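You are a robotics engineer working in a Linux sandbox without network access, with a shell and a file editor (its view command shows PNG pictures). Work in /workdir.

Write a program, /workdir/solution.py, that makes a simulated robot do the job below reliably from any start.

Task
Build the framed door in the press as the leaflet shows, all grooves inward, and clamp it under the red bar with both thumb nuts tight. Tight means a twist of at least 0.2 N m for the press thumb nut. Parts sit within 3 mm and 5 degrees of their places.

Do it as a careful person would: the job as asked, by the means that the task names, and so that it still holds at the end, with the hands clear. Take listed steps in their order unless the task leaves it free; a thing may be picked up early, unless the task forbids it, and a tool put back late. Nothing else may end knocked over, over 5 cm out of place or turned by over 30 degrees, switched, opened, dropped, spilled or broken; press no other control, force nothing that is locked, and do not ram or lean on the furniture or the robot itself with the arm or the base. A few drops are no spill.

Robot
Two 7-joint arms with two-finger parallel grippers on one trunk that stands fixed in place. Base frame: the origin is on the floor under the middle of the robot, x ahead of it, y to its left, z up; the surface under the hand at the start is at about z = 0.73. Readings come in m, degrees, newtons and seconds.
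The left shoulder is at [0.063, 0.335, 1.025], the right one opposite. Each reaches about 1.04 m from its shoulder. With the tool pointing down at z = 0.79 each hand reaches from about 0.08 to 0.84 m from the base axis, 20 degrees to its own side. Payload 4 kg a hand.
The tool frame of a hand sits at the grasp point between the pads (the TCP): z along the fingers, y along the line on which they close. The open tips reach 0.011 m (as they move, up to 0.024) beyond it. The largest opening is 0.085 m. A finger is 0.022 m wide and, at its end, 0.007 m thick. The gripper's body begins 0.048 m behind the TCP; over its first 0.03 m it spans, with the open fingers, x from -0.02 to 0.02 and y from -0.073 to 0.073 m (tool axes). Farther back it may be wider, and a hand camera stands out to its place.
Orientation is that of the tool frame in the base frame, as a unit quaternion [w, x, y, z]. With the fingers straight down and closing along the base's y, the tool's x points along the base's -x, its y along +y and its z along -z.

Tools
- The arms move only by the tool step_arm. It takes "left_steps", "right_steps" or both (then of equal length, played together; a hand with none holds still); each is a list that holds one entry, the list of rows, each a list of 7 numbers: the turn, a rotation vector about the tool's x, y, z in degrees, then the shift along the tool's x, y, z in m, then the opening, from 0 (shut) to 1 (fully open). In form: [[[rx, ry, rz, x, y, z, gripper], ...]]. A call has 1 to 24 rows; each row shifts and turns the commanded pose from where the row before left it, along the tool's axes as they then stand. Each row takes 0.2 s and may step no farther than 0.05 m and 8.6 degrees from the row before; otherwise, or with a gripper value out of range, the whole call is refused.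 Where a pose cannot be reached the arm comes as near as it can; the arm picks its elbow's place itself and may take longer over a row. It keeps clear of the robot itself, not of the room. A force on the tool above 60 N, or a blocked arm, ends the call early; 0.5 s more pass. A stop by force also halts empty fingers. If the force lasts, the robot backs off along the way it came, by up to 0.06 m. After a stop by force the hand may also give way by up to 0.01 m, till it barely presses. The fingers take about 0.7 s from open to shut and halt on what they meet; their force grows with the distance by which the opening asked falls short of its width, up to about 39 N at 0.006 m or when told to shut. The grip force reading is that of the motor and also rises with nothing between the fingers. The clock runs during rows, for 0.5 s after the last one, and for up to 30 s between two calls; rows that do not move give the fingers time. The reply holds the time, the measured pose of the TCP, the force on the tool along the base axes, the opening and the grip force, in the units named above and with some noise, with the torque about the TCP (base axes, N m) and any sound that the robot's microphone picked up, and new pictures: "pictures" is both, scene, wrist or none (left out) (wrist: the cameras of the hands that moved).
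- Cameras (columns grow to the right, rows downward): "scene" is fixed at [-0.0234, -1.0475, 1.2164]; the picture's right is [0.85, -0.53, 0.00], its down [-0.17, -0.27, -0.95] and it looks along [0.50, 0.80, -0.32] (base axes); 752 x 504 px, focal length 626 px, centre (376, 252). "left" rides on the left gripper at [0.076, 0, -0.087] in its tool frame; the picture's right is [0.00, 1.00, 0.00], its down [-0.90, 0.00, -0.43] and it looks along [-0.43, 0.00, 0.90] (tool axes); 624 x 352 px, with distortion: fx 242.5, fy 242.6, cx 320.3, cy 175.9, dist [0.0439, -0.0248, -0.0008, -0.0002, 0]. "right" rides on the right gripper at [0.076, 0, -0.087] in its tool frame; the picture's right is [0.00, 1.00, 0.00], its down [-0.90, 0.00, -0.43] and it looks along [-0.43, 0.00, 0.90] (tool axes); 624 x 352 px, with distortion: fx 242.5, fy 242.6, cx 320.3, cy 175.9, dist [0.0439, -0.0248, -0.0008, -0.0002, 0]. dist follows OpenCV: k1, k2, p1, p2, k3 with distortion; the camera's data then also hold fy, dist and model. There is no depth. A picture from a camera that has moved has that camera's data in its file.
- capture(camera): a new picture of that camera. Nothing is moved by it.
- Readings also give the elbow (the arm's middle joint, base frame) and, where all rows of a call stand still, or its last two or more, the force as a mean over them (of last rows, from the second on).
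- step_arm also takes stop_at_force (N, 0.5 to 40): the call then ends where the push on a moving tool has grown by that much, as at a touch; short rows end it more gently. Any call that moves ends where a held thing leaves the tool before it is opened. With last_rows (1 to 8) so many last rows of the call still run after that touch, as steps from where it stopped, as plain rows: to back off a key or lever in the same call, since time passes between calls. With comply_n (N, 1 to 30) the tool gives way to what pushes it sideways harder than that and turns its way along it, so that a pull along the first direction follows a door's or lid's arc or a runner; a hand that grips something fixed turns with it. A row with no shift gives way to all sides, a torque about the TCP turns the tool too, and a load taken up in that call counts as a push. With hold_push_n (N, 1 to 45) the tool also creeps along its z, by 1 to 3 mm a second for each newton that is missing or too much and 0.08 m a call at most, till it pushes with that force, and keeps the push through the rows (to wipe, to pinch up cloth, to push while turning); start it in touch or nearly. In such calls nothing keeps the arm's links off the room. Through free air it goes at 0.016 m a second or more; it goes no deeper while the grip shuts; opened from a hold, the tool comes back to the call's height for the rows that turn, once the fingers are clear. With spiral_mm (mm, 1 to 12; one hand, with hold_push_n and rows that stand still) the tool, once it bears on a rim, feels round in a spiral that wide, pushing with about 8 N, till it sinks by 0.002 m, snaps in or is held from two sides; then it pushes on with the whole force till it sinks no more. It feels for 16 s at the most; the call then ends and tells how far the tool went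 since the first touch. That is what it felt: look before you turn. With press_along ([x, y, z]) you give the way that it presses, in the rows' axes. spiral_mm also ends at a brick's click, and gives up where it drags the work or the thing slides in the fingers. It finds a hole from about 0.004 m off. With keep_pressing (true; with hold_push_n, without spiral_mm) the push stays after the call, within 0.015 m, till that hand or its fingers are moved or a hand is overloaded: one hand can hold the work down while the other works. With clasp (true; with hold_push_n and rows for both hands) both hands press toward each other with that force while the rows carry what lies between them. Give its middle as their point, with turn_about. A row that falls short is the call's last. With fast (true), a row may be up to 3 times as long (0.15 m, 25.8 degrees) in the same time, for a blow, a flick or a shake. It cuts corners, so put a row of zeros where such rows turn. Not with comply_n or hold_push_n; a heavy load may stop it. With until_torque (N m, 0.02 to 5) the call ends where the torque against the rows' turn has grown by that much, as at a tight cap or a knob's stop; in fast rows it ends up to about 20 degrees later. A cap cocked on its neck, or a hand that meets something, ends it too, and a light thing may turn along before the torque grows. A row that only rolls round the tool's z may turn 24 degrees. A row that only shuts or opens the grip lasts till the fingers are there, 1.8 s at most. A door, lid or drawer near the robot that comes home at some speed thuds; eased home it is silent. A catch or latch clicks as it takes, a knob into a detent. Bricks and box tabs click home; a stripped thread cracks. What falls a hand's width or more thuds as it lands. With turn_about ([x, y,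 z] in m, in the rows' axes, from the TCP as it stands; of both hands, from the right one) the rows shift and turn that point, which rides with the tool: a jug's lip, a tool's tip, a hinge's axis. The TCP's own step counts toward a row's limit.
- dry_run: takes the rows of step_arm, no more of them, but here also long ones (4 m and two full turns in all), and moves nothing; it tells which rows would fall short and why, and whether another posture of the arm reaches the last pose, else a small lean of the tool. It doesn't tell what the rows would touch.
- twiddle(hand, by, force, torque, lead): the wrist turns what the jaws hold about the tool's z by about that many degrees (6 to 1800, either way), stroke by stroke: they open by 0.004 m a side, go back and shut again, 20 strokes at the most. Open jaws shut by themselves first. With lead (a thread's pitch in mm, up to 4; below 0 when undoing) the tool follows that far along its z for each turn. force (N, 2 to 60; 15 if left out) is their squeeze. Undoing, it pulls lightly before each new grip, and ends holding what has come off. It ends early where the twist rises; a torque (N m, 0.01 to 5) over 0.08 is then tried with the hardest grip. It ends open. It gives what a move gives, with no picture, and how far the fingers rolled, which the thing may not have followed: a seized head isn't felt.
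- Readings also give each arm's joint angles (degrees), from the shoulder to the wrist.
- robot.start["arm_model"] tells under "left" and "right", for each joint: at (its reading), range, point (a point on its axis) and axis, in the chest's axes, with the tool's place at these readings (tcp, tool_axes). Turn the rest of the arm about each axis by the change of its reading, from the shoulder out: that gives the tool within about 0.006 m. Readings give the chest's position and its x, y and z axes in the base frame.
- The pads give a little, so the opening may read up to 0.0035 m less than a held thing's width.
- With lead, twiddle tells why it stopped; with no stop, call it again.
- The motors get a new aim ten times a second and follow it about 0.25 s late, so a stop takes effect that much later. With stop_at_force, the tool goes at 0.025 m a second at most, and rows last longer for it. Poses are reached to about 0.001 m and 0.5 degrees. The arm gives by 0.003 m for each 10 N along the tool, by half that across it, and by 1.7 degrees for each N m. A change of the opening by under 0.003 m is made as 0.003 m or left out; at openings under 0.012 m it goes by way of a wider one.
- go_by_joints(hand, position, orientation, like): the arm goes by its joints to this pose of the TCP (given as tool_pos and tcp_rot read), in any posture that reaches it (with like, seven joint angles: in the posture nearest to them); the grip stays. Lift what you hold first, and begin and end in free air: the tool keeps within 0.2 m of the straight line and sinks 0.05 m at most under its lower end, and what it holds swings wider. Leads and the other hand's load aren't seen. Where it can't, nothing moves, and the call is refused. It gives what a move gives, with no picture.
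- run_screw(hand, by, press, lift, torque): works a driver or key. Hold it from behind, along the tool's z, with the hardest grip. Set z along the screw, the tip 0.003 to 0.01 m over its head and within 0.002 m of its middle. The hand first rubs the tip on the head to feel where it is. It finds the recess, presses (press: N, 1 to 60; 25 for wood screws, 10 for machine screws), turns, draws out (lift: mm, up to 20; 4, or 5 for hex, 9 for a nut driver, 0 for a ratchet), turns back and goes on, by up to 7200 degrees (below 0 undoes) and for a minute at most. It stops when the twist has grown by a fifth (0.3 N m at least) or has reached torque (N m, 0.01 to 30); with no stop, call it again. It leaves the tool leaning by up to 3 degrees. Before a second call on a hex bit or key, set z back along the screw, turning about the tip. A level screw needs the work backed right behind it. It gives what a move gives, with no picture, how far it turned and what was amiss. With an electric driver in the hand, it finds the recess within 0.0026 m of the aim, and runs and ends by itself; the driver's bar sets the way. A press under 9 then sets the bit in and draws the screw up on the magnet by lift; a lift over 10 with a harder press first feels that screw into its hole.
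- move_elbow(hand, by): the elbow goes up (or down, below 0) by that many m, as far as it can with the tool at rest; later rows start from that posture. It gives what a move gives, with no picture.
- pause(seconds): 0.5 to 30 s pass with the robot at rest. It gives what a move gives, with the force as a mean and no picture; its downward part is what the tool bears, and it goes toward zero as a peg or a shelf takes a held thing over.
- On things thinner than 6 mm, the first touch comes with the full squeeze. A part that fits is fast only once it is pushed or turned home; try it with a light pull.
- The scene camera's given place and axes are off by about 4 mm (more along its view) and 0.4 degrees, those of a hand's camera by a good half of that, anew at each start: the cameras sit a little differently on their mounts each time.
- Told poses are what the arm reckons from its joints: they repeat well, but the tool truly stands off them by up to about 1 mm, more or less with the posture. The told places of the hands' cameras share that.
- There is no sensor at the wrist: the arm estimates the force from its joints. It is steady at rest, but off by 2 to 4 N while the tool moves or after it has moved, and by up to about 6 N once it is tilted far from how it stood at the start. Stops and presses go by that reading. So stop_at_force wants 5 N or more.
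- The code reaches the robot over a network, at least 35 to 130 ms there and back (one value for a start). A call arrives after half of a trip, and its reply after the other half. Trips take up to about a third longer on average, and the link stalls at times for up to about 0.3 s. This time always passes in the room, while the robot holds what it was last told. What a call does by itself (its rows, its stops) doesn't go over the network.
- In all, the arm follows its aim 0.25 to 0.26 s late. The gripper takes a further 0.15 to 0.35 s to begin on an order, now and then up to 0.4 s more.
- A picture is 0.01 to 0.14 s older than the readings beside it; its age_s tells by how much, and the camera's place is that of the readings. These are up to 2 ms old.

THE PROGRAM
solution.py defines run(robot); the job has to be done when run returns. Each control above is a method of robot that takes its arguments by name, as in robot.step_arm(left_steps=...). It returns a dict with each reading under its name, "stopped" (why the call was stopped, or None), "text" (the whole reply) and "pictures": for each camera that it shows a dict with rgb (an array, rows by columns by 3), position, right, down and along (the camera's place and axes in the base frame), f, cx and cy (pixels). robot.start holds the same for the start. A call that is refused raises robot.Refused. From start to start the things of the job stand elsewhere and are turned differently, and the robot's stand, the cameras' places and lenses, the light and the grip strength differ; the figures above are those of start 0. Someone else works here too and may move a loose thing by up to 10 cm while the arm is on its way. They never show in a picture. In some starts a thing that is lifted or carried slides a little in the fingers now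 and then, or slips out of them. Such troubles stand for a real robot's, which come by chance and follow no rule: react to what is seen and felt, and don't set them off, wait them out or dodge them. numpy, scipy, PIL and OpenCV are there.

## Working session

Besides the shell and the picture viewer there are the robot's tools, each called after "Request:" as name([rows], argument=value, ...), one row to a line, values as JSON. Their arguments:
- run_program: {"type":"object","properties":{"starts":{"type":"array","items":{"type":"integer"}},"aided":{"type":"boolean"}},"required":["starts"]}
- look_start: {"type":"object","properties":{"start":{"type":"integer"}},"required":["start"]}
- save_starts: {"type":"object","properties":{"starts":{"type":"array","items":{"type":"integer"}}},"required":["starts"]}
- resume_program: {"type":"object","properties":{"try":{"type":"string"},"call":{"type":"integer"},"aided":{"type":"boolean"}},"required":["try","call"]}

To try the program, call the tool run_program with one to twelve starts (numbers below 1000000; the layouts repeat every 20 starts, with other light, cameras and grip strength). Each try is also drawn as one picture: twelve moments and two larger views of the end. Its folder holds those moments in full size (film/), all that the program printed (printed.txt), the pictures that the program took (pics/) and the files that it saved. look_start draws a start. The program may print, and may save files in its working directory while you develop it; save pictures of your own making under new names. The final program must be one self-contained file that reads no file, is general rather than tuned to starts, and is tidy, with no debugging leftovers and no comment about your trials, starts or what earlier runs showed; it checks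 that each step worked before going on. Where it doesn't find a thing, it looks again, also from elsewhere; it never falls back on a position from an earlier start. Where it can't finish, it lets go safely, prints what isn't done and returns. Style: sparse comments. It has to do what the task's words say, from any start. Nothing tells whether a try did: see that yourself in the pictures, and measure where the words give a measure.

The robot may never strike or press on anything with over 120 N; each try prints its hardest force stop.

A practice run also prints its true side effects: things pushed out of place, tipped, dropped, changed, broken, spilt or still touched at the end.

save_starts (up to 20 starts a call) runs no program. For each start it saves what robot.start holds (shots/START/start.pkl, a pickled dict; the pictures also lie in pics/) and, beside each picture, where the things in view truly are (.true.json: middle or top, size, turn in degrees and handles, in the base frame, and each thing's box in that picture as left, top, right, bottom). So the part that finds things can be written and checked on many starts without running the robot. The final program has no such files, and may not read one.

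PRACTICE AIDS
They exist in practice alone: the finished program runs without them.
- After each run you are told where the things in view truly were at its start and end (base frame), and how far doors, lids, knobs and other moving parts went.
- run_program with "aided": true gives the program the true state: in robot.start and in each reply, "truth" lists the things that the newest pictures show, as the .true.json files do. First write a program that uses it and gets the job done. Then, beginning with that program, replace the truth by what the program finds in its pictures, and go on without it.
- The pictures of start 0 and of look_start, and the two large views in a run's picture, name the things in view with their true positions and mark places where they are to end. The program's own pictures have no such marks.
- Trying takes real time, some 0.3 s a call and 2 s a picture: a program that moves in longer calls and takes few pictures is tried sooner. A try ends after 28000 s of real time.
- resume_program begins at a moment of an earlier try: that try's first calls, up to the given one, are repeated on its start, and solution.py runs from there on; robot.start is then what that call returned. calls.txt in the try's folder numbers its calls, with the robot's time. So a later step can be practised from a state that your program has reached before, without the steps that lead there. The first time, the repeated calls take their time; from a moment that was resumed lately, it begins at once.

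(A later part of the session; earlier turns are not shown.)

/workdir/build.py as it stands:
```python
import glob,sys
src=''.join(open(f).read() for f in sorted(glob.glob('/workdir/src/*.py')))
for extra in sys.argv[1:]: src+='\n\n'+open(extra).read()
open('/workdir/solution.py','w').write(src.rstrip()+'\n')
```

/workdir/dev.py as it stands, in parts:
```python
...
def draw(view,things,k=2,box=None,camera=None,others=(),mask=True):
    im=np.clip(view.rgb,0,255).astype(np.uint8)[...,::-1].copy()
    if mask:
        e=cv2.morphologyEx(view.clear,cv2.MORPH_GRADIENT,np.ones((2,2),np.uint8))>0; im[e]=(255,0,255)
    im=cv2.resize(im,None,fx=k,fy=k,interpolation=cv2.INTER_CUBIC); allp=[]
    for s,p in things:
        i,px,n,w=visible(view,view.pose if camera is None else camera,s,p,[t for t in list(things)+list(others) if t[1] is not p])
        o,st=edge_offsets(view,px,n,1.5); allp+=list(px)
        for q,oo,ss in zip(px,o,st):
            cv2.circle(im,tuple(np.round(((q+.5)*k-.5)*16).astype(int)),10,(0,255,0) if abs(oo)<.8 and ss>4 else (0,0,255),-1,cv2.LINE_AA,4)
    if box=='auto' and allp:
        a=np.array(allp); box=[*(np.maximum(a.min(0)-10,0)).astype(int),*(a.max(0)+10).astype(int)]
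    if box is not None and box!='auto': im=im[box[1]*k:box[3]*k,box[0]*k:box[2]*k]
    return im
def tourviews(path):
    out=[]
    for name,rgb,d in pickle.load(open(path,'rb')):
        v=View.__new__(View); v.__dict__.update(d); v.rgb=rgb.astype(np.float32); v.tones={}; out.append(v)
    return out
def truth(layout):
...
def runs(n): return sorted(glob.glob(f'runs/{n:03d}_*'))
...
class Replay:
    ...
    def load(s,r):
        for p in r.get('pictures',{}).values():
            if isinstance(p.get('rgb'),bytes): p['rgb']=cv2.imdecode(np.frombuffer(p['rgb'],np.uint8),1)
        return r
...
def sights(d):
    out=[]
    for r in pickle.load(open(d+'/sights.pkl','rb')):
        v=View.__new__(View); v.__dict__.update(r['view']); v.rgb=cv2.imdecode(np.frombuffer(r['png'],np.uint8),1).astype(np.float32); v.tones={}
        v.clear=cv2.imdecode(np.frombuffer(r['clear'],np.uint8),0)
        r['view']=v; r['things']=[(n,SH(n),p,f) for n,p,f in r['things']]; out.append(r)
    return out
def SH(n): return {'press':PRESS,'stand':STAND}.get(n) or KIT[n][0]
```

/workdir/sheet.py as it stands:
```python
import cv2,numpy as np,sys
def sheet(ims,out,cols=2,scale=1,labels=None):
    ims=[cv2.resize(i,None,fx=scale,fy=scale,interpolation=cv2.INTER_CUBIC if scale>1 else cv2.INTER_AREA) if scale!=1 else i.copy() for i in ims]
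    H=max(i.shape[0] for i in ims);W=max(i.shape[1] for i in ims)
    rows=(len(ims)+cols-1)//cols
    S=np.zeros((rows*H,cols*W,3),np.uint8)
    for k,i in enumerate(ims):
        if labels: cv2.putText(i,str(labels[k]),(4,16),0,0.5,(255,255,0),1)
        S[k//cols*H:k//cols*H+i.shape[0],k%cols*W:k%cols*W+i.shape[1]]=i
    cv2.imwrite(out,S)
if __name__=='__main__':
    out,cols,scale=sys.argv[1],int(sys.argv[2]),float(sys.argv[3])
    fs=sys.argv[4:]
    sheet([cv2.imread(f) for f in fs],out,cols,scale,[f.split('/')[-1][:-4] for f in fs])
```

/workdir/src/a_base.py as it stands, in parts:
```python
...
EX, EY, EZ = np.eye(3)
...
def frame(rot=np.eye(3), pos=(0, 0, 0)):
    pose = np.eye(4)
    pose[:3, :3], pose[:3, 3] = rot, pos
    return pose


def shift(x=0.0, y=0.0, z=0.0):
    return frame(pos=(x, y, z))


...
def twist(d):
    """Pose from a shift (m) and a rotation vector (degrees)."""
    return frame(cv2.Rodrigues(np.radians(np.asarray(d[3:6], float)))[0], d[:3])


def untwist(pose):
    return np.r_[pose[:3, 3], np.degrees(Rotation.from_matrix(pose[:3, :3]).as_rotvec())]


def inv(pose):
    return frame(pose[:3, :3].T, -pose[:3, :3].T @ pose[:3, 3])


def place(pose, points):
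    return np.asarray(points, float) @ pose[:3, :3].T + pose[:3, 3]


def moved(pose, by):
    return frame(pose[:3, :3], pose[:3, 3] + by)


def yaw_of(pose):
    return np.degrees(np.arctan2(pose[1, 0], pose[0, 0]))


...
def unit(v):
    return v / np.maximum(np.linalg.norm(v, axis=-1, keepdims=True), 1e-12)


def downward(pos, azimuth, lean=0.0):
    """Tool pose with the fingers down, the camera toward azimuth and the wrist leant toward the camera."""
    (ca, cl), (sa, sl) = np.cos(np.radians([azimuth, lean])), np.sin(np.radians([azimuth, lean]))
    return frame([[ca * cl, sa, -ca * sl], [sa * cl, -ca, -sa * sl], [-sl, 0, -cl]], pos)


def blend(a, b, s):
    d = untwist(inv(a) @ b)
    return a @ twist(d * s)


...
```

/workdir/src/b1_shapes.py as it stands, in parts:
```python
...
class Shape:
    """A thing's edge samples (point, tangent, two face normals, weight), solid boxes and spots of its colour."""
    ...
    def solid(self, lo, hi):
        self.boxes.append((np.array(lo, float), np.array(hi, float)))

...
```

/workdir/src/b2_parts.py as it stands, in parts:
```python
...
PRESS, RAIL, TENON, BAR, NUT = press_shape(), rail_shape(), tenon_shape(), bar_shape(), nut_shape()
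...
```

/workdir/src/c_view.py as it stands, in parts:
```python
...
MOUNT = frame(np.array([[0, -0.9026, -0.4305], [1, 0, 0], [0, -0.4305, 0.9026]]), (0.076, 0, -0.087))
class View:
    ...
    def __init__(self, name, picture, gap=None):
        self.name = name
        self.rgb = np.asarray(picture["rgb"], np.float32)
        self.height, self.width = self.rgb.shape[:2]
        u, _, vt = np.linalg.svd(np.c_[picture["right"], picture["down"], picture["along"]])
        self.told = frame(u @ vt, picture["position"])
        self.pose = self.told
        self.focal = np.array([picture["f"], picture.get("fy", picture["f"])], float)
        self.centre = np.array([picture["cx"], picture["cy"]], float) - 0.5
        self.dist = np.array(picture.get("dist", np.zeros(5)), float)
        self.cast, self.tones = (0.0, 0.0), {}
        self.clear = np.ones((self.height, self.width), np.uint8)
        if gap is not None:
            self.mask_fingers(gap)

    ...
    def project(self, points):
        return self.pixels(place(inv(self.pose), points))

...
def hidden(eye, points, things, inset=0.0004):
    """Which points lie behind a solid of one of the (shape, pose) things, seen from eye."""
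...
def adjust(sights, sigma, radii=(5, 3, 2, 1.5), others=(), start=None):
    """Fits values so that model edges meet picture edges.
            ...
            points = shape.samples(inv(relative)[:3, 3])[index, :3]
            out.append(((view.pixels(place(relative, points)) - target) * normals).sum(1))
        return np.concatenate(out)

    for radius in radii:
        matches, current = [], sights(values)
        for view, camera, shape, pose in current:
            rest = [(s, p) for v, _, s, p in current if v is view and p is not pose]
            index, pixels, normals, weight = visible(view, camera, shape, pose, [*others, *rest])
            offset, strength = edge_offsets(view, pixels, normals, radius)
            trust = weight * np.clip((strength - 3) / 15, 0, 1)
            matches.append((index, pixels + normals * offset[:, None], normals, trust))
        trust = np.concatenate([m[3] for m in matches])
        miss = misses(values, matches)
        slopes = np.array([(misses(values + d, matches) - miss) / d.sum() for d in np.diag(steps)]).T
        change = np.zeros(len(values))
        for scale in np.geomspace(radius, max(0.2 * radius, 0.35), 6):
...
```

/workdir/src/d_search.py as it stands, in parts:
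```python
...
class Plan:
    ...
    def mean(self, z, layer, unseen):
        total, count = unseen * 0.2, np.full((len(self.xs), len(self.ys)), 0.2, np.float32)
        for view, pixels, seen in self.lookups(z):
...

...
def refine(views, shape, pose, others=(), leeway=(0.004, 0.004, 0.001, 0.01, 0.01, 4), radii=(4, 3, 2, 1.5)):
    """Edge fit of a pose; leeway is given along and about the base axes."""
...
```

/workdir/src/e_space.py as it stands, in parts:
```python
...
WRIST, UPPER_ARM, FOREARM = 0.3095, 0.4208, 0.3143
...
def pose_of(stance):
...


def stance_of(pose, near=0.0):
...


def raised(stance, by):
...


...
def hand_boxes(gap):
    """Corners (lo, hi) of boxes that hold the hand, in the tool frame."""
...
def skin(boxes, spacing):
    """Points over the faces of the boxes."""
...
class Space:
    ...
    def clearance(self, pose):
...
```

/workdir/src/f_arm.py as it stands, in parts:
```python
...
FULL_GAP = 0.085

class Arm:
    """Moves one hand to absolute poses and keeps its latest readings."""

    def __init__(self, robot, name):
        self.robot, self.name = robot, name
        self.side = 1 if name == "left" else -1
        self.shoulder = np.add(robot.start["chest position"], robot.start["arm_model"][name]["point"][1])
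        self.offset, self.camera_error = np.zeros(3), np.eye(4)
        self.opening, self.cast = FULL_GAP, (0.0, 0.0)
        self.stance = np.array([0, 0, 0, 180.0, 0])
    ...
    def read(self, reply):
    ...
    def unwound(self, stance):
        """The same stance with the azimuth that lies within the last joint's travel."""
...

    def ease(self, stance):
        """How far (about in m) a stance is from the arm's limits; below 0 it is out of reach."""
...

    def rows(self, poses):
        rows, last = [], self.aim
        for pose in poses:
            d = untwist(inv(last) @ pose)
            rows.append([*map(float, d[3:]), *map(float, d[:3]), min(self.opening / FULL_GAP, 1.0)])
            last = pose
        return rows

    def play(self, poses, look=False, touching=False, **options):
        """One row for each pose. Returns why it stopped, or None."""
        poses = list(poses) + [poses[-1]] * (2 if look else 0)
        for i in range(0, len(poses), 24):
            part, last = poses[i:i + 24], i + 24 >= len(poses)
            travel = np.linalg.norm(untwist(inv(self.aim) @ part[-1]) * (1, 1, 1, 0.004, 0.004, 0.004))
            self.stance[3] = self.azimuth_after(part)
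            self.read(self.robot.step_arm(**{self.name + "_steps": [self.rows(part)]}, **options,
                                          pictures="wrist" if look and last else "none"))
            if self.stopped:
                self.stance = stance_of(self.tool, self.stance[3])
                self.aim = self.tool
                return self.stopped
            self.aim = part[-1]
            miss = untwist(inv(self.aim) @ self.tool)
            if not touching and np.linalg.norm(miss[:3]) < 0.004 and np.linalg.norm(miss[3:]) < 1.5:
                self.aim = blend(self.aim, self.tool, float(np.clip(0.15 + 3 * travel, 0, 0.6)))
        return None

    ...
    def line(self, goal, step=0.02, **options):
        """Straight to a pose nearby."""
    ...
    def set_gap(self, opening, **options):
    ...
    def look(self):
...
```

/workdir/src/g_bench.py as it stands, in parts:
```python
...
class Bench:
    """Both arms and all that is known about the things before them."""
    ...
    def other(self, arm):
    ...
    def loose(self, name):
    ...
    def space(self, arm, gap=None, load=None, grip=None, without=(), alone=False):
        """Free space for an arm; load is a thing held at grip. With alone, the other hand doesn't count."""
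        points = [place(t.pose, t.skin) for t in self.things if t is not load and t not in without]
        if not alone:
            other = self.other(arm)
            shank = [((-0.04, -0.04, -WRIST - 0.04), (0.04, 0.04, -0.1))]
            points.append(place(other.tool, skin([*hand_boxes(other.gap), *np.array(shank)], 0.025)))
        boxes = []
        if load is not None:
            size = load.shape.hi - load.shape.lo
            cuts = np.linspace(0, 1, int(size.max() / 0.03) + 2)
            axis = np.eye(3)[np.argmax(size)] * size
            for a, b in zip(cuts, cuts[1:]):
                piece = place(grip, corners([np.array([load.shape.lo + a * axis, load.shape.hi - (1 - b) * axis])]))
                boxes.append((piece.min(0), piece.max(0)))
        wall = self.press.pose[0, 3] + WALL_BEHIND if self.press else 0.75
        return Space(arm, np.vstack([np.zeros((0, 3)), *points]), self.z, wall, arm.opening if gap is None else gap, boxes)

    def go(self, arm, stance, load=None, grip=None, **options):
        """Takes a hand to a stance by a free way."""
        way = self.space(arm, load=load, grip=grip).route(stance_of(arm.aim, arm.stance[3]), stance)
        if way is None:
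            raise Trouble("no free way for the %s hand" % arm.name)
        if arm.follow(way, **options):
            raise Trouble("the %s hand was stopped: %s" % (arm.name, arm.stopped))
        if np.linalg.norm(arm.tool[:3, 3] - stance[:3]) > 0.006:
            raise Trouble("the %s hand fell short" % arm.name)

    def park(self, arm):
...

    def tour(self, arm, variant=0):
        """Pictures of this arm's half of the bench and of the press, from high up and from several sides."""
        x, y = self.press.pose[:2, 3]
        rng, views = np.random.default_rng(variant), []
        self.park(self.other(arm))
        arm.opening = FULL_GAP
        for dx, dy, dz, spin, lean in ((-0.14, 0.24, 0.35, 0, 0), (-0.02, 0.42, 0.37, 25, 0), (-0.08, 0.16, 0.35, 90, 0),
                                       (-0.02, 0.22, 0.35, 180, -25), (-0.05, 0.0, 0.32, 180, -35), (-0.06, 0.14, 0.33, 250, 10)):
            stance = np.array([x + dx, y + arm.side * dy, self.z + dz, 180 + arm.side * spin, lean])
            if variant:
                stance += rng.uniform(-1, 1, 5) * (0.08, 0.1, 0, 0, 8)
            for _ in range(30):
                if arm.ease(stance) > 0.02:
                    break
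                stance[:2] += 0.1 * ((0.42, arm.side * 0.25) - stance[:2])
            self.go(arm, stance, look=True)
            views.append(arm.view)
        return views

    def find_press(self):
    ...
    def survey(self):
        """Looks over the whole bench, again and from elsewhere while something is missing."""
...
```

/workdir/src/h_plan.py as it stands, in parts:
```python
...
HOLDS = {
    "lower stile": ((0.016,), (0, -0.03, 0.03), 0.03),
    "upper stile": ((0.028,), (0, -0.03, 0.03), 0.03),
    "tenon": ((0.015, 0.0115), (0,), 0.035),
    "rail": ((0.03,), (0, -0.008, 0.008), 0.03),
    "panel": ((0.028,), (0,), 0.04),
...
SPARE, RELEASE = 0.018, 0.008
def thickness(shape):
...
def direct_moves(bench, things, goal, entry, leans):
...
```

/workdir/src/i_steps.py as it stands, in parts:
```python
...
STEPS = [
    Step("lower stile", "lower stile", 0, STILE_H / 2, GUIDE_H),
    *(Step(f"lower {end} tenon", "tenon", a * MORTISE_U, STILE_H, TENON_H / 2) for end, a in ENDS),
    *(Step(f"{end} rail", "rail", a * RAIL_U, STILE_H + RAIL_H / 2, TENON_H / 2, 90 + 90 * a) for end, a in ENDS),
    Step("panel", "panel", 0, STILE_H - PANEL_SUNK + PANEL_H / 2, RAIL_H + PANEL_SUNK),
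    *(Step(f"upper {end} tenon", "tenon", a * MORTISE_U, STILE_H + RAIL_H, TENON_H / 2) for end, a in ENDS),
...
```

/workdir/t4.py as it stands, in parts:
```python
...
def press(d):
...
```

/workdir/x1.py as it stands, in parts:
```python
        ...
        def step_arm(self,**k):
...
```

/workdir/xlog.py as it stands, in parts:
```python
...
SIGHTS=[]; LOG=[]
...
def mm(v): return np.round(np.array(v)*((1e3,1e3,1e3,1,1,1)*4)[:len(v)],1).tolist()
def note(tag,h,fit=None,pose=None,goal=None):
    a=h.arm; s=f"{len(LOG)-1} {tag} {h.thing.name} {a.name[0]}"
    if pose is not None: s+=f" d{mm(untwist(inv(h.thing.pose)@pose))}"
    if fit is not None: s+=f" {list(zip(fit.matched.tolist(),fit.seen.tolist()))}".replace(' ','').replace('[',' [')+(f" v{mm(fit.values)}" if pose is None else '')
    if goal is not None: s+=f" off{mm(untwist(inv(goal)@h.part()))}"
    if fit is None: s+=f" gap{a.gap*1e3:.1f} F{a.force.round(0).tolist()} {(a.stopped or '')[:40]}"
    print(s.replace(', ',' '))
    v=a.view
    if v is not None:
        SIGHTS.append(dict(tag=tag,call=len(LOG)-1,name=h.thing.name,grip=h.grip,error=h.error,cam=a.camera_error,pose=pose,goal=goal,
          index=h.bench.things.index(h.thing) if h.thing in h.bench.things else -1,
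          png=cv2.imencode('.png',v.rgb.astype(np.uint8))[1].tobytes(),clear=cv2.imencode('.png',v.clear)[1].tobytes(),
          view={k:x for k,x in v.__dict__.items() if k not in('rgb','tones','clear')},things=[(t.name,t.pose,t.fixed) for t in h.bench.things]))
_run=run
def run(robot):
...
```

```bash
cd /workdir; cat > lg.py <<'E'
exec(open('dev.py').read())
d=glob.glob(f'runs/{int(sys.argv[1]):03d}_*'+(sys.argv[4] if len(sys.argv)>4 else ''))[0]; log=pickle.load(open(d+'/log.pkl','rb'))
for i in range(int(sys.argv[2]),min(int(sys.argv[3])+1,len(log))):
    n,k,r=log[i]; h=k.get('hand') or ('left' if 'left_steps' in k else 'right'); rows=np.array(k[h+'_steps'][0]) if h+'_steps' in k else np.zeros((1,7))
    if n=='dry_run': print(i,n,r); continue
    w,x,y,z=r[h+'_tcp_rot']; st=stance_of(frame(Rotation.from_quat([x,y,z,w]).as_matrix(),r[h+'_tool_pos']))
    print(i,n,h[0],len(rows),'sum',(rows[:,3:6].sum(0)*1e3).round(1),rows[:,:3].sum(0).round(1),{a:b for a,b in k.items() if 'steps' not in a and a not in('pictures','hand')},'t',r['clock'],(st[:3]*1e3).round(1),st[3:].round(2),r[h+'_wrist_force'],r[h+'_moment'],r[h+'_finger_gap'],r['stopped'] or '',{a:b for a,b in r.items() if not a.startswith(('left','right','chest','pictures','truth','clock','stopped','text'))} or '')
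E
python lg.py 7 21 27; cat > sv.py <<'E'
exec(open('dev.py').read())
# sv.py run[_start] scale cols box|- calls...
a=sys.argv[1].split('_'); d=glob.glob(f'runs/{int(a[0]):03d}_*'+(a[1] if len(a)>1 else ''))[0]; k=int(sys.argv[2]); ims=[]
box=None if sys.argv[4]=='-' else [int(x) for x in sys.argv[4].split(',')]
S={s['call']:s for s in sights(d)}
for c in sys.argv[5:]:
    raw=c.endswith('r'); s=S[int(c.rstrip('r'))]; v=s['view']; cam=v.tool@s['error']@MOUNT@s['cam']; T=[]
    for i,(n,sh,p,f) in enumerate(s['things']):
        if i==s['index']: p=s['pose'] if s['pose'] is not None else (v.tool@s['error']@s['grip'] if s['tag'] not in('released','checked') else p)
        if i==s['index'] or (f and n!='stand'): T.append((sh,p))
    ims.append(draw(v,[] if raw else T,k,box,cam,mask=not raw))
sheet(ims,'v/a.png',int(sys.argv[3]),1)
E
python sv.py 7 1 2 - 16 20 23 27
```

```text
21 step_arm r 24 sum [ 49.6 -46.7 -47.1] [  4.8   0.3 174. ] {} t 80.7 [468.3 -27.2 860.9] [-82.62   2.84] [0.1, 3.0, -2.6] [-0.5, 0.08, -0.02] 0.0181  
22 step_arm r 1 sum [  5.1 -14.3   9.6] [ 0.3 -0.2  7.3] {} t 81.5 [483.3 -30.3 850.5] [-89.99   2.84] [1.4, 0.7, -1.9] [-0.1, 0.17, 0.07] 0.0181  
23 step_arm r 5 sum [ 0.8  0.1 16.8] [ 0.1 -0.  -0. ] {} t 83.1 [483.2 -30.3 834.4] [-89.91   2.84] [-1.4, 1.2, -3.7] [-0.23, -0.13, 0.08] 0.0181  
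24 step_arm r 2 sum [ 0.3 -0.2  5.3] [ 0.1 -0.1  0. ] {} t 84.1 [483.3 -30.1 828.7] [-89.91   2.84] [-0.6, 1.9, -3.7] [-0.31, -0.03, 0.0] 0.0181  
25 step_arm r 11 sum [ 1.7  0.  32.3] [ 0.1 -0.   0. ] {'stop_at_force': 10} t 86.4 [483.2 -32.6 812. ] [-90.     3.08] [-0.4, 0.2, -1.4] [-0.3, 0.05, 0.15] 0.0181 stopped in row 9 (right hand): the force on the tool changed by as much as was asked; the commanded pose now lies on the row's line, as far along as the tool got 
26 step_arm r 10 sum [-1.3  0.2 19.5] [-0.  0.  0.] {'stop_at_force': 20} t 88.3 [483.3 -32.3 812.3] [-90.     3.24] [0.5, -0.9, -0.7] [-0.3, 0.27, 0.05] 0.0181 stopped in row 7 (right hand): the force on the tool changed by as much as was asked; the commanded pose now lies on the row's line, as far along as the tool got 
27 step_arm r 3 sum [0. 0. 0.] [0. 0. 0.] {} t 89.5 [483.2 -32.2 812.4] [-90.     3.16] [0.4, -1.4, -0.8] [-0.28, 0.21, -0.04] 0.0181  
```

View /workdir/v/a.png

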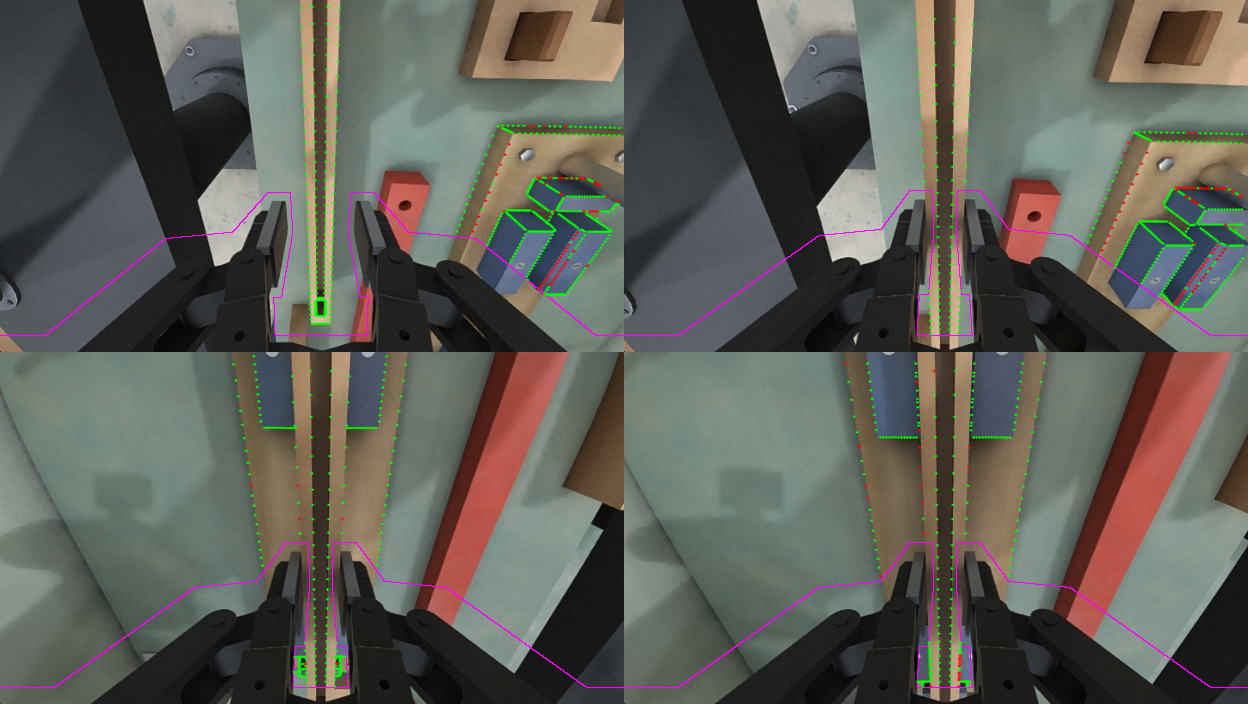

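```bash
cd /workdir; python lg.py 7 16 20 | cut -c1-170; cat > t13.py <<'E'
exec(open('dev.py').read())
S=sights(runs(7)[0]); s=S[0]; v=s['view']
n,sh,p,f=s['things'][s['index']]
print('survey',p[:3,3],yaw_of(p),'hover',s['pose'][:3,3],'tool',v.tool[:3,3],'press',s['things'][0][2][:3,3],untwist(s['cam']))
for lz in (.0003,.001,.003):
    q,f=refine([v],sh,p,(),(.002,.002,lz,.01,.01,2),(6,4,3,2)); print(q[:3,3],f.scatter*1e3)
q,f=refine([v],PRESS,s['things'][0][2],[(a,b) for _,a,b,_ in s['things'][1:]],(.002,.002,.002,.01,.01,2),(6,4,3,2)); print('press',q[:3,3],f.scatter*1e3)
for s in S[1:]: print(s['tag'],s['grip'][:3,3],untwist(s['error']))
E
python t13.py
```

```text
16 step_arm r 23 sum [671.3 -52.9 304.2] [ 0.1 -2.9 -1.2] {} t 69.5 [300.8 142.3 827.1] [91.22  3.08] [1.9, -1.6, -2.3] [0.1, 0.29, -0.01] 0.0367  
17 step_arm r 2 sum [ 2.5 -0.  21.7] [ 0.1 -0.  -0. ] {} t 70.5 [299.9 143.5 805.7] [91.14  3.08] [1.4, 1.3, -0.8] [-0.2, 0.19, 0.06] 0.0367  
18 step_arm r 4 sum [ 1.3  0.2 21.9] [ 0.  0. -0.] {'stop_at_force': 10} t 72.0 [299.8 143.5 783.9] [91.14  3.08] [2.2, 0.6, -1.0] [-0.1, 0.36, 0.1] 0.0367  
19 step_arm r 1 sum [0. 0. 0.] [0. 0. 0.] {} t 73.3 [299.7 143.4 783.8] [91.14  3.08] [2.0, 0.3, -0.8] [-0.01, 0.35, 0.13] 0.0181  
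20 step_arm r 6 sum [ -1.9   0.3 -29.8] [ 0.  -0.1 -0. ] {} t 75.1 [301.1 143.4 814.2] [91.22  3.4 ] [-0.4, -0.5, -2.3] [0.0, -0.02, -0.04] 0.0181  
survey [0.3003 0.1421 0.7523] 91.23314032195094 hover [0.3005 0.143  0.7524] tool [0.3007 0.1422 0.8266] press [ 0.4828 -0.0299  0.7471] [-0.0006  0.0002 -0.      0.0023  0.1014  0.1087]
[0.3005 0.143  0.7524] [ 0.0306  0.4289  0.256   9.9856  9.9998 22.4458]
[0.3005 0.1431 0.7524] [ 0.0331  0.7033  0.4386  9.9873  9.9998 22.4125]
[0.3005 0.1432 0.7525] [ 0.0339  0.7684  0.481   9.9879  9.9998 22.406 ]
press [ 0.4832 -0.0305  0.7464] [ 0.2416  0.1271  0.167   9.9392  9.9614 64.4926]
measure [ 0.0012 -0.0002  0.0307] [-0. -0.  0. -0. -0. -0.]
measure [ 0.0012 -0.0001  0.0305] [-0.0001  0.0002 -0.0001  0.0336  0.0644  0.0093]
stuck [ 0.0012 -0.0001  0.0305] [-0.0001  0.0002 -0.0001  0.0336  0.0644  0.0093]
```

```bash
cd /workdir; cat > solution.py <<'E'
import numpy as np
def run(robot):
    def go(rows,**k):
        r=robot.step_arm(right_steps=[rows],**k)
        print(len(rows),k,np.round(np.array(r['right_tool_pos'])*1e3,1),r['right_wrist_force'],r['right_moment'],r['clock'],(r['stopped'] or '')[:30])
    s,c=np.sin(np.radians(3)),np.cos(np.radians(3))
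    d=lambda a:[0,0,0,a*s,0,a*c,0]
    go([d(0)]*3)
    go([d(.002)]*2)
    go([d(.002)]*2)
    go([d(.002)]*6,stop_at_force=10)
    go([d(0)]*3)
    go([d(.002)]*1)
    go([d(.002)]*1)
    go([d(-.004)]*2)
E
```

```text
(no output)
```

Request:
resume_program(try="runs/007_start22", call=25, aided=true)

```text
start 22: the program ran to its end; ended at 95 s after 8 calls; force stops 0; side effects: frame stile0 is still touched; picture: runs/008_start22/film.png
truly, at the start (base frame, m): door stile middle [0.301, 0.142, 0.752], turned -89.0 degrees; door stile middle [0.28, -0.196, 0.752], turned -90.0 degrees; door rail middle [0.348, 0.284, 0.78], turned -56.0 degrees; door rail middle [0.513, 0.34, 0.78], turned 92.0 degrees; loose tenon middle [0.414, 0.383, 0.755], turned -90.0 degrees; loose tenon middle [0.414, 0.331, 0.755], turned -90.0 degrees; loose tenon middle [0.414, 0.279, 0.755], turned -90.0 degrees; loose tenon middle [0.414, 0.227, 0.755], turned -90.0 degrees; centre panel middle [0.583, -0.35, 0.793], turned -87.0 degrees; clamp bar middle [0.361, -0.067, 0.741], turned -92.0 degrees; press thumb nut middle [0.294, -0.442, 0.739], turned -26.0 degrees; press thumb nut middle [0.45, -0.282, 0.739], turned -92.0 degrees; leaflet middle [0.622, 0.365, 0.875], turned -90.0 degrees; rail holder middle [0.438, 0.305, 0.739], turned -90.0 degrees
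truly, at the end (base frame, m): door stile middle [0.483, -0.028, 0.785], turned 90.0 degrees; door stile middle [0.28, -0.196, 0.752], turned -90.0 degrees; door rail middle [0.348, 0.284, 0.78], turned -56.0 degrees; door rail middle [0.513, 0.34, 0.78], turned 92.0 degrees; loose tenon middle [0.414, 0.383, 0.755], turned -90.0 degrees; loose tenon middle [0.414, 0.331, 0.755], turned -90.0 degrees; loose tenon middle [0.414, 0.279, 0.755], turned -90.0 degrees; loose tenon middle [0.414, 0.227, 0.755], turned -90.0 degrees; centre panel middle [0.583, -0.35, 0.793], turned -87.0 degrees; clamp bar middle [0.361, -0.067, 0.741], turned -92.0 degrees; press thumb nut middle [0.294, -0.442, 0.739], turned -26.0 degrees; press thumb nut middle [0.45, -0.282, 0.739], turned -92.0 degrees; panel holder middle [0.583, -0.35, 0.742], turned -87.0 degrees; rail holder middle [0.438, 0.305, 0.739], turned -90.0 degrees; leaflet middle [0.622, 0.365, 0.875], turned -90.0 degrees
3 {} [483.4 -32.7 812.1] [0.4, -2.6, -0.3] [-0.32, 0.24, 0.26] 87.6 
2 {} [483.5 -32.6 812.1] [-2.1, -4.2, 7.2] [-0.37, 0.23, 0.23] 88.6 
2 {} [483.5 -32.6 812.1] [-4.5, -5.4, 15.4] [-0.64, 0.23, 0.15] 89.5 
6 {'stop_at_force': 10} [483.6 -32.3 812.2] [-0.2, -1.4, 0.2] [-0.1, 0.19, 0.16] 90.9 stopped in row 4 (right hand):
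3 {} [483.5 -32.3 812.2] [0.9, -2.2, 0.3] [-0.22, 0.4, -0.19] 92.1 
1 {} [483.5 -32.3 812.2] [0.1, -3.5, 2.8] [0.05, 0.15, 0.07] 92.9 
1 {} [483.5 -32.3 812.2] [-1.3, -4.3, 7.1] [-0.07, 0.11, 0.07] 93.6 
2 {} [483.  -30.2 815.9] [1.5, 0.7, -1.9] [0.0, 0.18, -0.05] 94.6
```

```bash
cd /workdir; ls runs/007_start22/film | head -30; python - <<'E'
import cv2
im=cv2.imread('/workdir/runs/007_start22/film.png'); print(im.shape)
E
```

```text
00_0s.png
01_6s.png
02_11s.png
03_26s.png
04_32s.png
05_38s.png
06_45s.png
07_64s.png
08_70s.png
09_81s.png
10_86s.png
11_90s.png
(1000, 1280, 3)
```

View /workdir/runs/007_start22/film.png

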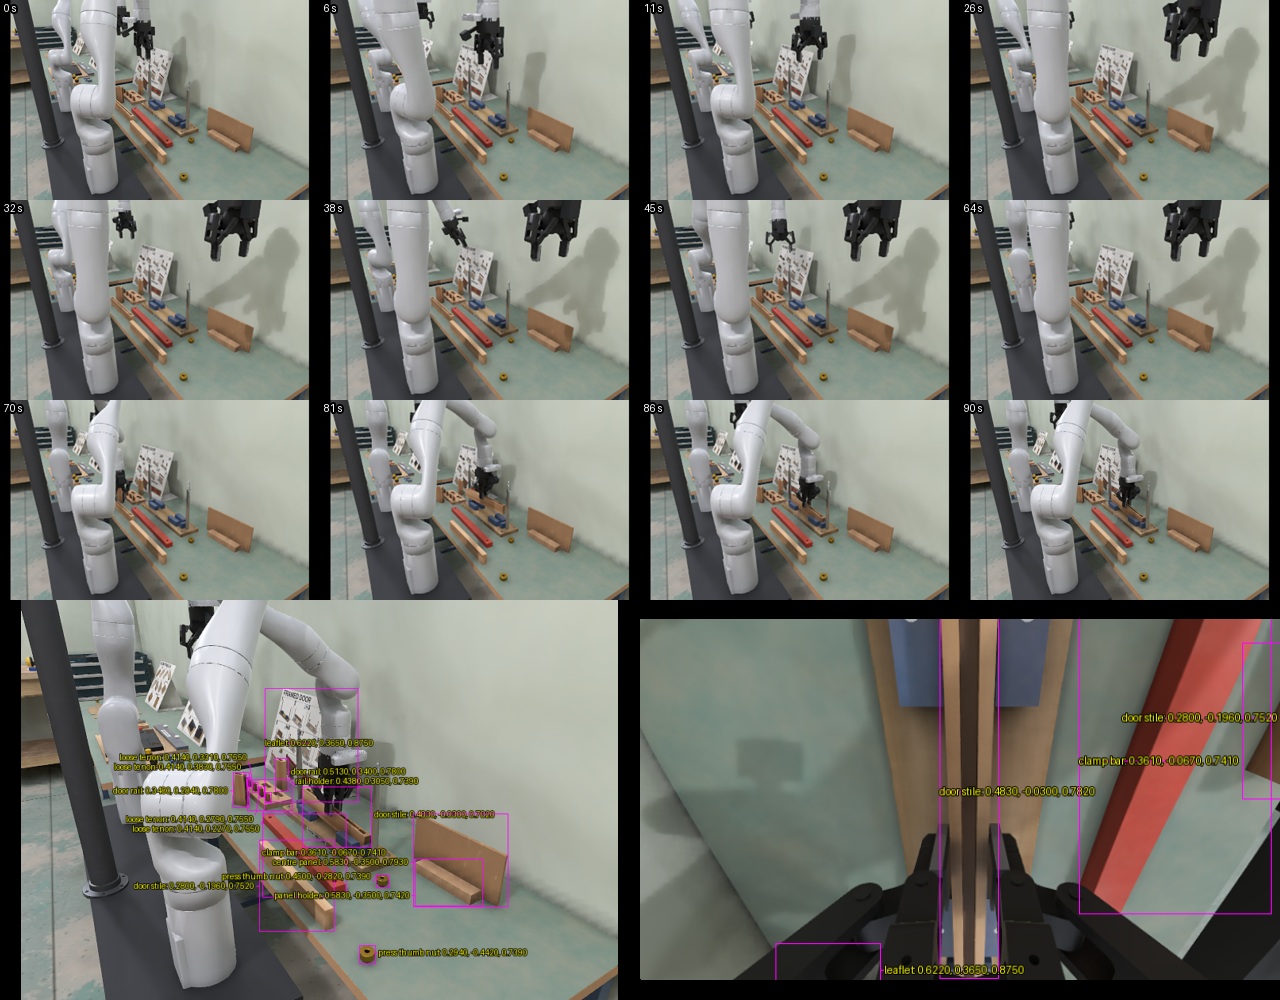

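```bash
cd /workdir; cat > solution.py <<'E'
import numpy as np
def run(robot):
    def go(rows,**k):
        r=robot.step_arm(right_steps=[rows],pictures='wrist',**k)
        t=[t for t in r['truth'] if t['name']=='door stile' and abs(t['centre'][0]-.483)<.02]
        print(len(rows),np.round(np.array(r['right_tool_pos'])*1e3,1),r['right_wrist_force'],r['right_moment'],(r['stopped'] or '')[:30],[(q['centre'],q['tilt'],q['foot_top_z']) for q in t])
    s,c=np.sin(np.radians(3)),np.cos(np.radians(3))
    d=lambda a,g=0:[0,0,0,a*s,0,a*c,g]
    go([d(0)]*2)
    for i in range(6): go([d(.002)]+[d(0)]*2)
    go([d(0,.3)]+[d(0,.3)]*3)
E
```

```text
(no output)
```

Request:
resume_program(try="runs/007_start22", call=24, aided=true)

```text
start 22: the program ran to its end; ended at 94 s after 8 calls; force stops 0; side effects: none; picture: runs/009_start22/film.png
truly, at the start (base frame, m): door stile middle [0.301, 0.142, 0.752], turned -89.0 degrees; door stile middle [0.28, -0.196, 0.752], turned -90.0 degrees; door rail middle [0.348, 0.284, 0.78], turned -56.0 degrees; door rail middle [0.513, 0.34, 0.78], turned 92.0 degrees; loose tenon middle [0.414, 0.383, 0.755], turned -90.0 degrees; loose tenon middle [0.414, 0.331, 0.755], turned -90.0 degrees; loose tenon middle [0.414, 0.279, 0.755], turned -90.0 degrees; loose tenon middle [0.414, 0.227, 0.755], turned -90.0 degrees; centre panel middle [0.583, -0.35, 0.793], turned -87.0 degrees; clamp bar middle [0.361, -0.067, 0.741], turned -92.0 degrees; press thumb nut middle [0.294, -0.442, 0.739], turned -26.0 degrees; press thumb nut middle [0.45, -0.282, 0.739], turned -92.0 degrees; leaflet middle [0.622, 0.365, 0.875], turned -90.0 degrees; rail holder middle [0.438, 0.305, 0.739], turned -90.0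 degrees
truly, at the end (base frame, m): door stile middle [0.483, -0.03, 0.77], turned 90.0 degrees; door stile middle [0.28, -0.196, 0.752], turned -90.0 degrees; door rail middle [0.348, 0.284, 0.78], turned -56.0 degrees; door rail middle [0.513, 0.34, 0.78], turned 92.0 degrees; loose tenon middle [0.414, 0.383, 0.755], turned -90.0 degrees; loose tenon middle [0.414, 0.331, 0.755], turned -90.0 degrees; loose tenon middle [0.414, 0.279, 0.755], turned -90.0 degrees; loose tenon middle [0.414, 0.227, 0.755], turned -90.0 degrees; centre panel middle [0.583, -0.35, 0.793], turned -87.0 degrees; clamp bar middle [0.361, -0.067, 0.741], turned -92.0 degrees; press thumb nut middle [0.294, -0.442, 0.739], turned -26.0 degrees; press thumb nut middle [0.45, -0.282, 0.739], turned -92.0 degrees; panel holder middle [0.583, -0.35, 0.742], turned -87.0 degrees; rail holder middle [0.438, 0.305, 0.739], turned -90.0 degrees; leaflet middle [0.622, 0.365, 0.875], turned -90.0 degrees
2 [483.3 -29.9 829.2] [-0.6, 1.9, -3.7] [-0.32, -0.05, 0.01]  [([0.483, -0.029, 0.798], 1, [0.775, 0.821])]
3 [483.2 -30.6 827.4] [0.1, 2.0, -3.7] [-0.39, -0.02, 0.02]  [([0.483, -0.029, 0.796], 1, [0.773, 0.819])]
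3 [483.3 -30.5 824.7] [1.3, 1.6, -3.0] [-0.35, 0.31, 0.04]  [([0.483, -0.029, 0.794], 1, [0.77, 0.817])]
3 [483.4 -30.8 823.4] [0.9, 0.9, -3.4] [-0.19, 0.19, 0.02]  [([0.483, -0.029, 0.792], 1, [0.769, 0.815])]
3 [483.5 -30.7 821.1] [0.5, -0.6, -3.0] [-0.21, 0.26, 0.03]  [([0.483, -0.03, 0.79], 0, [0.768, 0.813])]
3 [483.1 -30.8 819.2] [1.2, -0.5, -1.7] [-0.28, 0.21, -0.01]  [([0.483, -0.029, 0.788], 0, [0.765, 0.811])]
3 [483.7 -30.9 817.8] [1.0, -1.4, -1.5] [-0.19, 0.29, 0.07]  [([0.483, -0.03, 0.787], 0, [0.764, 0.809])]
4 [483.1 -30.4 816.7] [0.8, 0.7, -1.1] [-0.02, 0.12, 0.08]  [([0.483, -0.03, 0.77], 0, [0.748, 0.793])]
```

```bash
cd /workdir
python - <<'E'
s=open('src/f_arm.py').read()
s=s.replace('''            if self.stopped:
                self.stance = stance_of(self.tool, self.stance[3])
                self.aim = self.tool
                return self.stopped
''','''            if self.stopped:
                self.aim = nearest_on([self.aim, *part], self.tool) if "row's line" in self.stopped else self.tool
                return self.stopped
''')
s=s.replace('''class Arm:
''','''def nearest_on(poses, pose):
    """The point of a string of poses that lies nearest to pose."""
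    way = [blend(a, b, s) for a, b in zip(poses, poses[1:]) for s in np.linspace(0, 1, 21)]
    return min(way, key=lambda p: np.linalg.norm(untwist(inv(p) @ pose) * (1, 1, 1, 0.001, 0.001, 0.001)))


class Arm:
''')
s=s.replace('''    def rows(self, poses):''','''    def body(self):
        """The hand and forearm as solids."""
        hand, forearm = Shape(), Shape()
        hand.boxes = [*hand_boxes(self.gap), np.array([(-0.042, -0.042, -WRIST - 0.05), (0.042, 0.042, -0.1)])]
        wrist = place(self.tool, -WRIST * EZ)
        along = unit(self.elbow - wrist)
        across = unit(np.cross(along, EY))
        forearm.solid((-0.045, -0.045, 0), (0.045, 0.045, FOREARM + 0.05))
        return [(hand, self.tool), (forearm, frame(np.c_[across, np.cross(along, across), along], wrist))]

    def rows(self, poses):''')
open('src/f_arm.py','w').write(s)
s=open('src/g_bench.py').read()
s=s.replace('''            other = self.other(arm)
            shank = [((-0.04, -0.04, -WRIST - 0.04), (0.04, 0.04, -0.1))]
            points.append(place(other.tool, skin([*hand_boxes(other.gap), *np.array(shank)], 0.025)))
''','''            points += [place(pose, skin([(lo - 0.012, hi + 0.012) for lo, hi in shape.boxes], 0.025))
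                       for shape, pose in self.other(arm).body()]
''')
s=s.replace('''    def tour(self''','''    def watch(self, arm, points, without=()):
        """Takes a hand to where its camera sees the points from the front."""
        middle, options = np.mean(points, 0), []
        solids = [*self.solids(*without), *self.other(arm).body()]
        arm.opening = FULL_GAP
        space = self.space(arm)
        for side, slope, distance, skew in itertools.product(range(-15, 76, 15), (58, 48, 38), (0.18, 0.23, 0.29, 0.36), (0, -25, 25)):
            azimuth = 180 - arm.side * side
            eye = place(downward(middle, azimuth, slope), -distance * EZ)
            aim = downward((0, 0, 0), azimuth + skew, slope - 12)
            stance = arm.unwound(np.r_[eye - place(aim, MOUNT[:3, 3]), azimuth + skew, slope - 12])
            options.append((distance * 6 + abs(side) / 70 + (58 - slope) / 50 + abs(skew) / 120, stance, eye))
        best = None
        for cost, stance, eye in sorted(options, key=lambda option: option[0]):
            if best and cost > best[0]:
                break
            if arm.ease(stance) > 0.012 and space.clearance(pose_of(stance)) > 0.024:
                cost += 3 * hidden(eye, points, solids).mean()
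                best = (cost, stance) if not best or cost < best[0] else best
        if best:
            self.go(arm, best[1], exact=False)

    def tour(self''')
s=s.replace("def go(self, arm, stance, load=None, grip=None, **options):","def go(self, arm, stance, load=None, grip=None, exact=True, **options):").replace("if np.linalg.norm(arm.tool[:3, 3] - stance[:3]) > 0.006:","if exact and np.linalg.norm(arm.tool[:3, 3] - stance[:3]) > 0.006:")
open('src/g_bench.py','w').write(s)
s=open('src/c_view.py').read()
s=s.replace("[*others, *rest])","[*others, *rest, *view.screens])").replace("self.cast, self.tones = (0.0, 0.0), {}","self.cast, self.tones, self.screens = (0.0, 0.0), {}, []")
open('src/c_view.py','w').write(s)
s=open('src/h_plan.py').read()
s=s.replace('"lower stile": ((0.016,), (0, -0.03, 0.03), 0.03)','"lower stile": ((0.032,), (0, -0.02, 0.02), 0.04)').replace('"upper stile": ((0.028,), (0, -0.03, 0.03), 0.03)','"upper stile": ((0.032,), (0, -0.02, 0.02), 0.04)')
open('src/h_plan.py','w').write(s)
s=open('dev.py').read()
s=s.replace("v.tones={}; out","v.tones={}; v.screens=[]; out").replace("v.tones={}\n        v.clear","v.tones={}; v.screens=[(SC(b),p) for b,p in r['screens']]\n        v.clear").replace("if t[1] is not p])","if t[1] is not p]+view.screens)")
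s+='''def SC(b):
    s=Shape(); s.boxes=b; return s
'''
open('dev.py','w').write(s)
E
cat > src/j_hands.py <<'E'


# ---------------------------------------------------------------- taking and carrying

class Changed(Trouble):
    """Something is not where it was last seen."""


def slid(grip, d):
    """The grip after a slide and a turn about the point between the pads."""
    pivot = shift(z=0.012)
    return pivot @ twist(d) @ inv(pivot) @ grip


def squared(grip):
    """The grip once the pads have centred the part and turned its faces parallel to theirs."""
    across = EY * np.sign(grip[1, 1])
    up = unit(grip[:3, 2] * (1, 0, 1))
    return frame(np.c_[np.cross(across, up), across, up], grip[:3, 3] * (1, 0, 1))


CAMERA_LEEWAY = [0.0006] * 3 + [0.1] * 3


class Hand:
    """One arm at work on one part, with the other hand's camera looking on."""

    def __init__(self, bench, move):
        self.bench, self.arm, self.thing, self.grip = bench, move.arm, move.thing, move.grip
        self.shape, self.width = self.thing.shape, thickness(self.thing.shape)
        self.helper = bench.other(self.arm)
        self.thing.pose = move.start
        self.error = np.eye(4)

    def stance_for(self, pose):
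        return self.arm.unwound(stance_of(pose @ inv(self.grip)))

    def tool_for(self, pose, rise=0.0):
        """What the arm must read for the part to be at pose, raised by rise."""
        return moved(pose, rise * EZ) @ inv(self.grip) @ inv(self.error)

    def part(self):
        return self.arm.tool @ self.error @ self.grip

    def take(self):
        arm, bench, thing = self.arm, self.bench, self.thing
        depth, rise = HOLDS[thing.name][0][0], HOLDS[thing.name][2]
        bench.park(self.helper)
        arm.opening = self.width + SPARE
        bench.go(arm, raised(self.stance_for(thing.pose), rise + 0.015), look=True)
        pose, fit = refine([arm.view], self.shape, thing.pose, bench.solids(thing), (0.002, 0.002, 0.0003, 0.01, 0.01, 2), (6, 4, 3, 2))
        note("hover", self, [arm.view], fit, pose=pose)
        if fit.share < 0.45:
            raise Changed("the %s has moved" % thing.name)
        thing.pose = pose
        arm.line(self.tool_for(pose, depth + 0.006))
        if arm.line(self.tool_for(pose), 0.006, stop_at_force=10):
            arm.line(self.tool_for(pose, rise))
            raise Changed("the fingers met something at the %s" % thing.name)
        self.grip = squared(inv(arm.tool) @ pose)
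        arm.set_gap(0.0)
        note("shut", self)
        if abs(arm.gap - self.width + 0.001) > 0.003:
            arm.set_gap(self.width + SPARE)
            arm.line(self.tool_for(pose, rise))
            raise Changed("the fingers missed the %s" % thing.name)
        arm.line(self.tool_for(pose, rise), 0.008)

    def views(self):
        """A fresh picture from each hand."""
        views = [arm.view or arm.look() for arm in (self.arm, self.helper)]
        views[0].screens, views[1].screens = self.helper.body(), self.arm.body()
        self.arm.view = self.helper.view = None
        return views

    def fit_to_marks(self, part, leeway, radii=(6, 4, 3, 2)):
        """Fits part(values, tool) to both hands' pictures, with each camera set right by the press and the work in it."""
        views, marks = self.views(), [t for t in self.bench.things if t.fixed and t.name != "stand"]

        def sights(x):
            tools = [view.tool @ twist(d) for view, d in zip(views, (x[6:12], x[12:]))]
            cameras = [tool @ MOUNT @ arm.camera_error for tool, arm in zip(tools, (self.arm, self.helper))]
            things = [(self.shape, part(x[:6], tools[0]))] + [(t.shape, t.pose) for t in marks]
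            return [(view, camera, *thing) for thing in things for view, camera in zip(views, cameras)]

        fit = adjust(sights, [*leeway, *CAMERA_LEEWAY, *CAMERA_LEEWAY], radii, self.bench.solids(self.thing, *marks))
        for view, view.pose, _, _ in sights(fit.values)[:2]:
            pass
        fit.views = views
        return fit

    def measure(self):
        """Finds how the part sits in the fingers and how far the hand is off its reading."""
        fit = self.fit_to_marks(lambda d, tool: tool @ slid(self.grip, d), [0.002, 0.0004, 0.002, 0.15, 2.0, 0.15])
        self.grip, self.error = slid(self.grip, fit.values[:6]), twist(fit.values[6:12])
        note("measure", self, fit.views, fit, held=self.part())
        return fit

    def check(self, goal):
        """How far the part that was let go lies off the goal."""
        fit = self.fit_to_marks(lambda d, tool: goal @ twist(d), [0.001, 0.001, 0.003, 1, 2, 1])
        note("checked", self, fit.views, fit, held=goal @ twist(fit.values[:6]))
        return fit

    def bring(self, goal, entry):
        """Carries the part to just over the point where it enters."""
        arm = self.arm
        self.bench.go(arm, raised(self.stance_for(goal), entry + 0.025), self.thing, self.grip)
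        arm.line(self.tool_for(goal, entry + 0.008), 0.006)
        self.thing.pose = self.part()
        lo, hi = self.shape.lo, self.shape.hi
        foot = [(u, 0, lo[2] + z) for u in (lo[0], hi[0]) for z in (0.012, 0, -0.01)]
        points = place(self.part(), foot) - EX * (self.width / 2 + 0.006)
        self.bench.watch(self.helper, points, [self.thing])
        self.measure()
        arm.line(self.tool_for(goal, entry + 0.003), 0.004)

    def height(self, goal):
        return self.part()[2, 3] - goal[2, 3]

    def lower(self, goal, rise, force, step=0.003):
        stopped = self.arm.line(self.tool_for(goal, rise), step, stop_at_force=force, touching=True)
        note("lower", self, goal=goal)
        return stopped

    def release(self):
        arm = self.arm
        self.thing.pose = self.part()
        arm.set_gap(self.width + RELEASE, touching=True)
        arm.line(moved(arm.aim, (HOLDS[self.thing.name][0][0] + 0.025) * EZ), 0.008)
E
python - <<'E'
s=open('/workdir/xlog.py').read()
a=s.index('def note'); b=s.index('_run=run')
s=s[:a]+'''def note(tag,h,views=(),fit=None,pose=None,goal=None,held=None):
    a=h.arm; s=f"{len(LOG)-1} {tag} {h.thing.name} {a.name[0]}"
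    if pose is not None: s+=f" d{mm(untwist(inv(h.thing.pose)@pose))}"
    if fit is not None: s+=" "+" ".join(f"{m}/{n}" for m,n in list(zip(fit.matched,fit.seen))[:4])+(f" v{mm(fit.values[:6])} e{mm(fit.values[6:9])}" if pose is None else '')
    if goal is not None: s+=f" off{mm(untwist(inv(goal)@h.part()))}"
    if fit is None: s+=f" gap{a.gap*1e3:.1f} F{a.force.round(0).tolist()} {(a.stopped or '')[11:17]}"
    print(s.replace(', ',' ').replace('-0.0','0').replace('0.0','0'))
    for k,v in enumerate(views):
        SIGHTS.append(dict(tag=tag,call=len(LOG)-1,k=k,name=h.thing.name,grip=h.grip,pose=pose if held is None else held,
          index=h.bench.things.index(h.thing) if h.thing in h.bench.things else -1,screens=[(sh.boxes,p) for sh,p in v.screens],
          png=cv2.imencode('.png',v.rgb.astype(np.uint8))[1].tobytes(),clear=cv2.imencode('.png',v.clear)[1].tobytes(),
          view={k:x for k,x in v.__dict__.items() if k not in('rgb','tones','clear','screens')},things=[(t.name,t.pose,t.fixed) for t in h.bench.things]))
'''+s[b:]
open('/workdir/xlog.py','w').write(s)
E
cat > sv.py <<'E'
exec(open('dev.py').read())
# sv.py run[_start] scale cols box|-|auto calls[a|b][r]...
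a=sys.argv[1].split('_'); d=glob.glob(f'runs/{int(a[0]):03d}_*'+(a[1] if len(a)>1 else ''))[0]; k=int(sys.argv[2]); ims=[]
S=sights(d)
for c in sys.argv[5:]:
    raw='r' in c
    for s in S:
        if s['call']!=int(c.rstrip('abr')) or ('a' in c and s['k']) or ('b' in c and not s['k']): continue
        v=s['view']; T=[(sh,s['pose'] if i==s['index'] else p) for i,(n,sh,p,f) in enumerate(s['things']) if i==s['index'] or (f and n!='stand')]
        if sys.argv[4]=='-': box=None
        elif sys.argv[4][0]=='z':
            w=int(sys.argv[4][1:]); sh=SH(s['name']); c0=v.project(place(s['pose'],(0,0,sh.lo[2]*.7))); c0=np.clip(c0,(w,w*.75),(624-w,352-w*.75)); box=[int(c0[0]-w),int(c0[1]-w*.75),int(c0[0]+w),int(c0[1]+w*.75)]
        else: box=[int(x) for x in sys.argv[4].split(',')]
        ims.append(draw(v,[] if raw else T,k,box,mask=not raw))
sheet(ims,'v/a.png',int(sys.argv[3]),1)
E
cat > x2.py <<'E'
def run(robot):
    b=Bench(robot); b.find_press(); print('missing',b.survey())
    for st in STEPS[:10]:
        goal=b.press.pose@st.home
        m=next(direct_moves(b,b.loose(st.name),goal,st.entry,st.leans))
        print('==',st.label,m.arm.name,stance_of(m.goal@inv(m.grip))[3:].round())
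        h=Hand(b,m); h.take()
        h.bring(m.goal,st.entry)
        if st.name=='lower stile': h.lower(m.goal,0.017,10,0.0015)
        else:
            h.lower(m.goal,-0.004,10)
            if h.height(m.goal)>0.001: h.lower(m.goal,-0.012,20,0.002)
            if h.height(m.goal)>0.004: 
                h.measure(); return
        h.release(); h.check(m.goal); m.thing.pose=m.goal; m.thing.fixed=True
E
python build.py x2.py xlog.py
```

```text
(no output)
```

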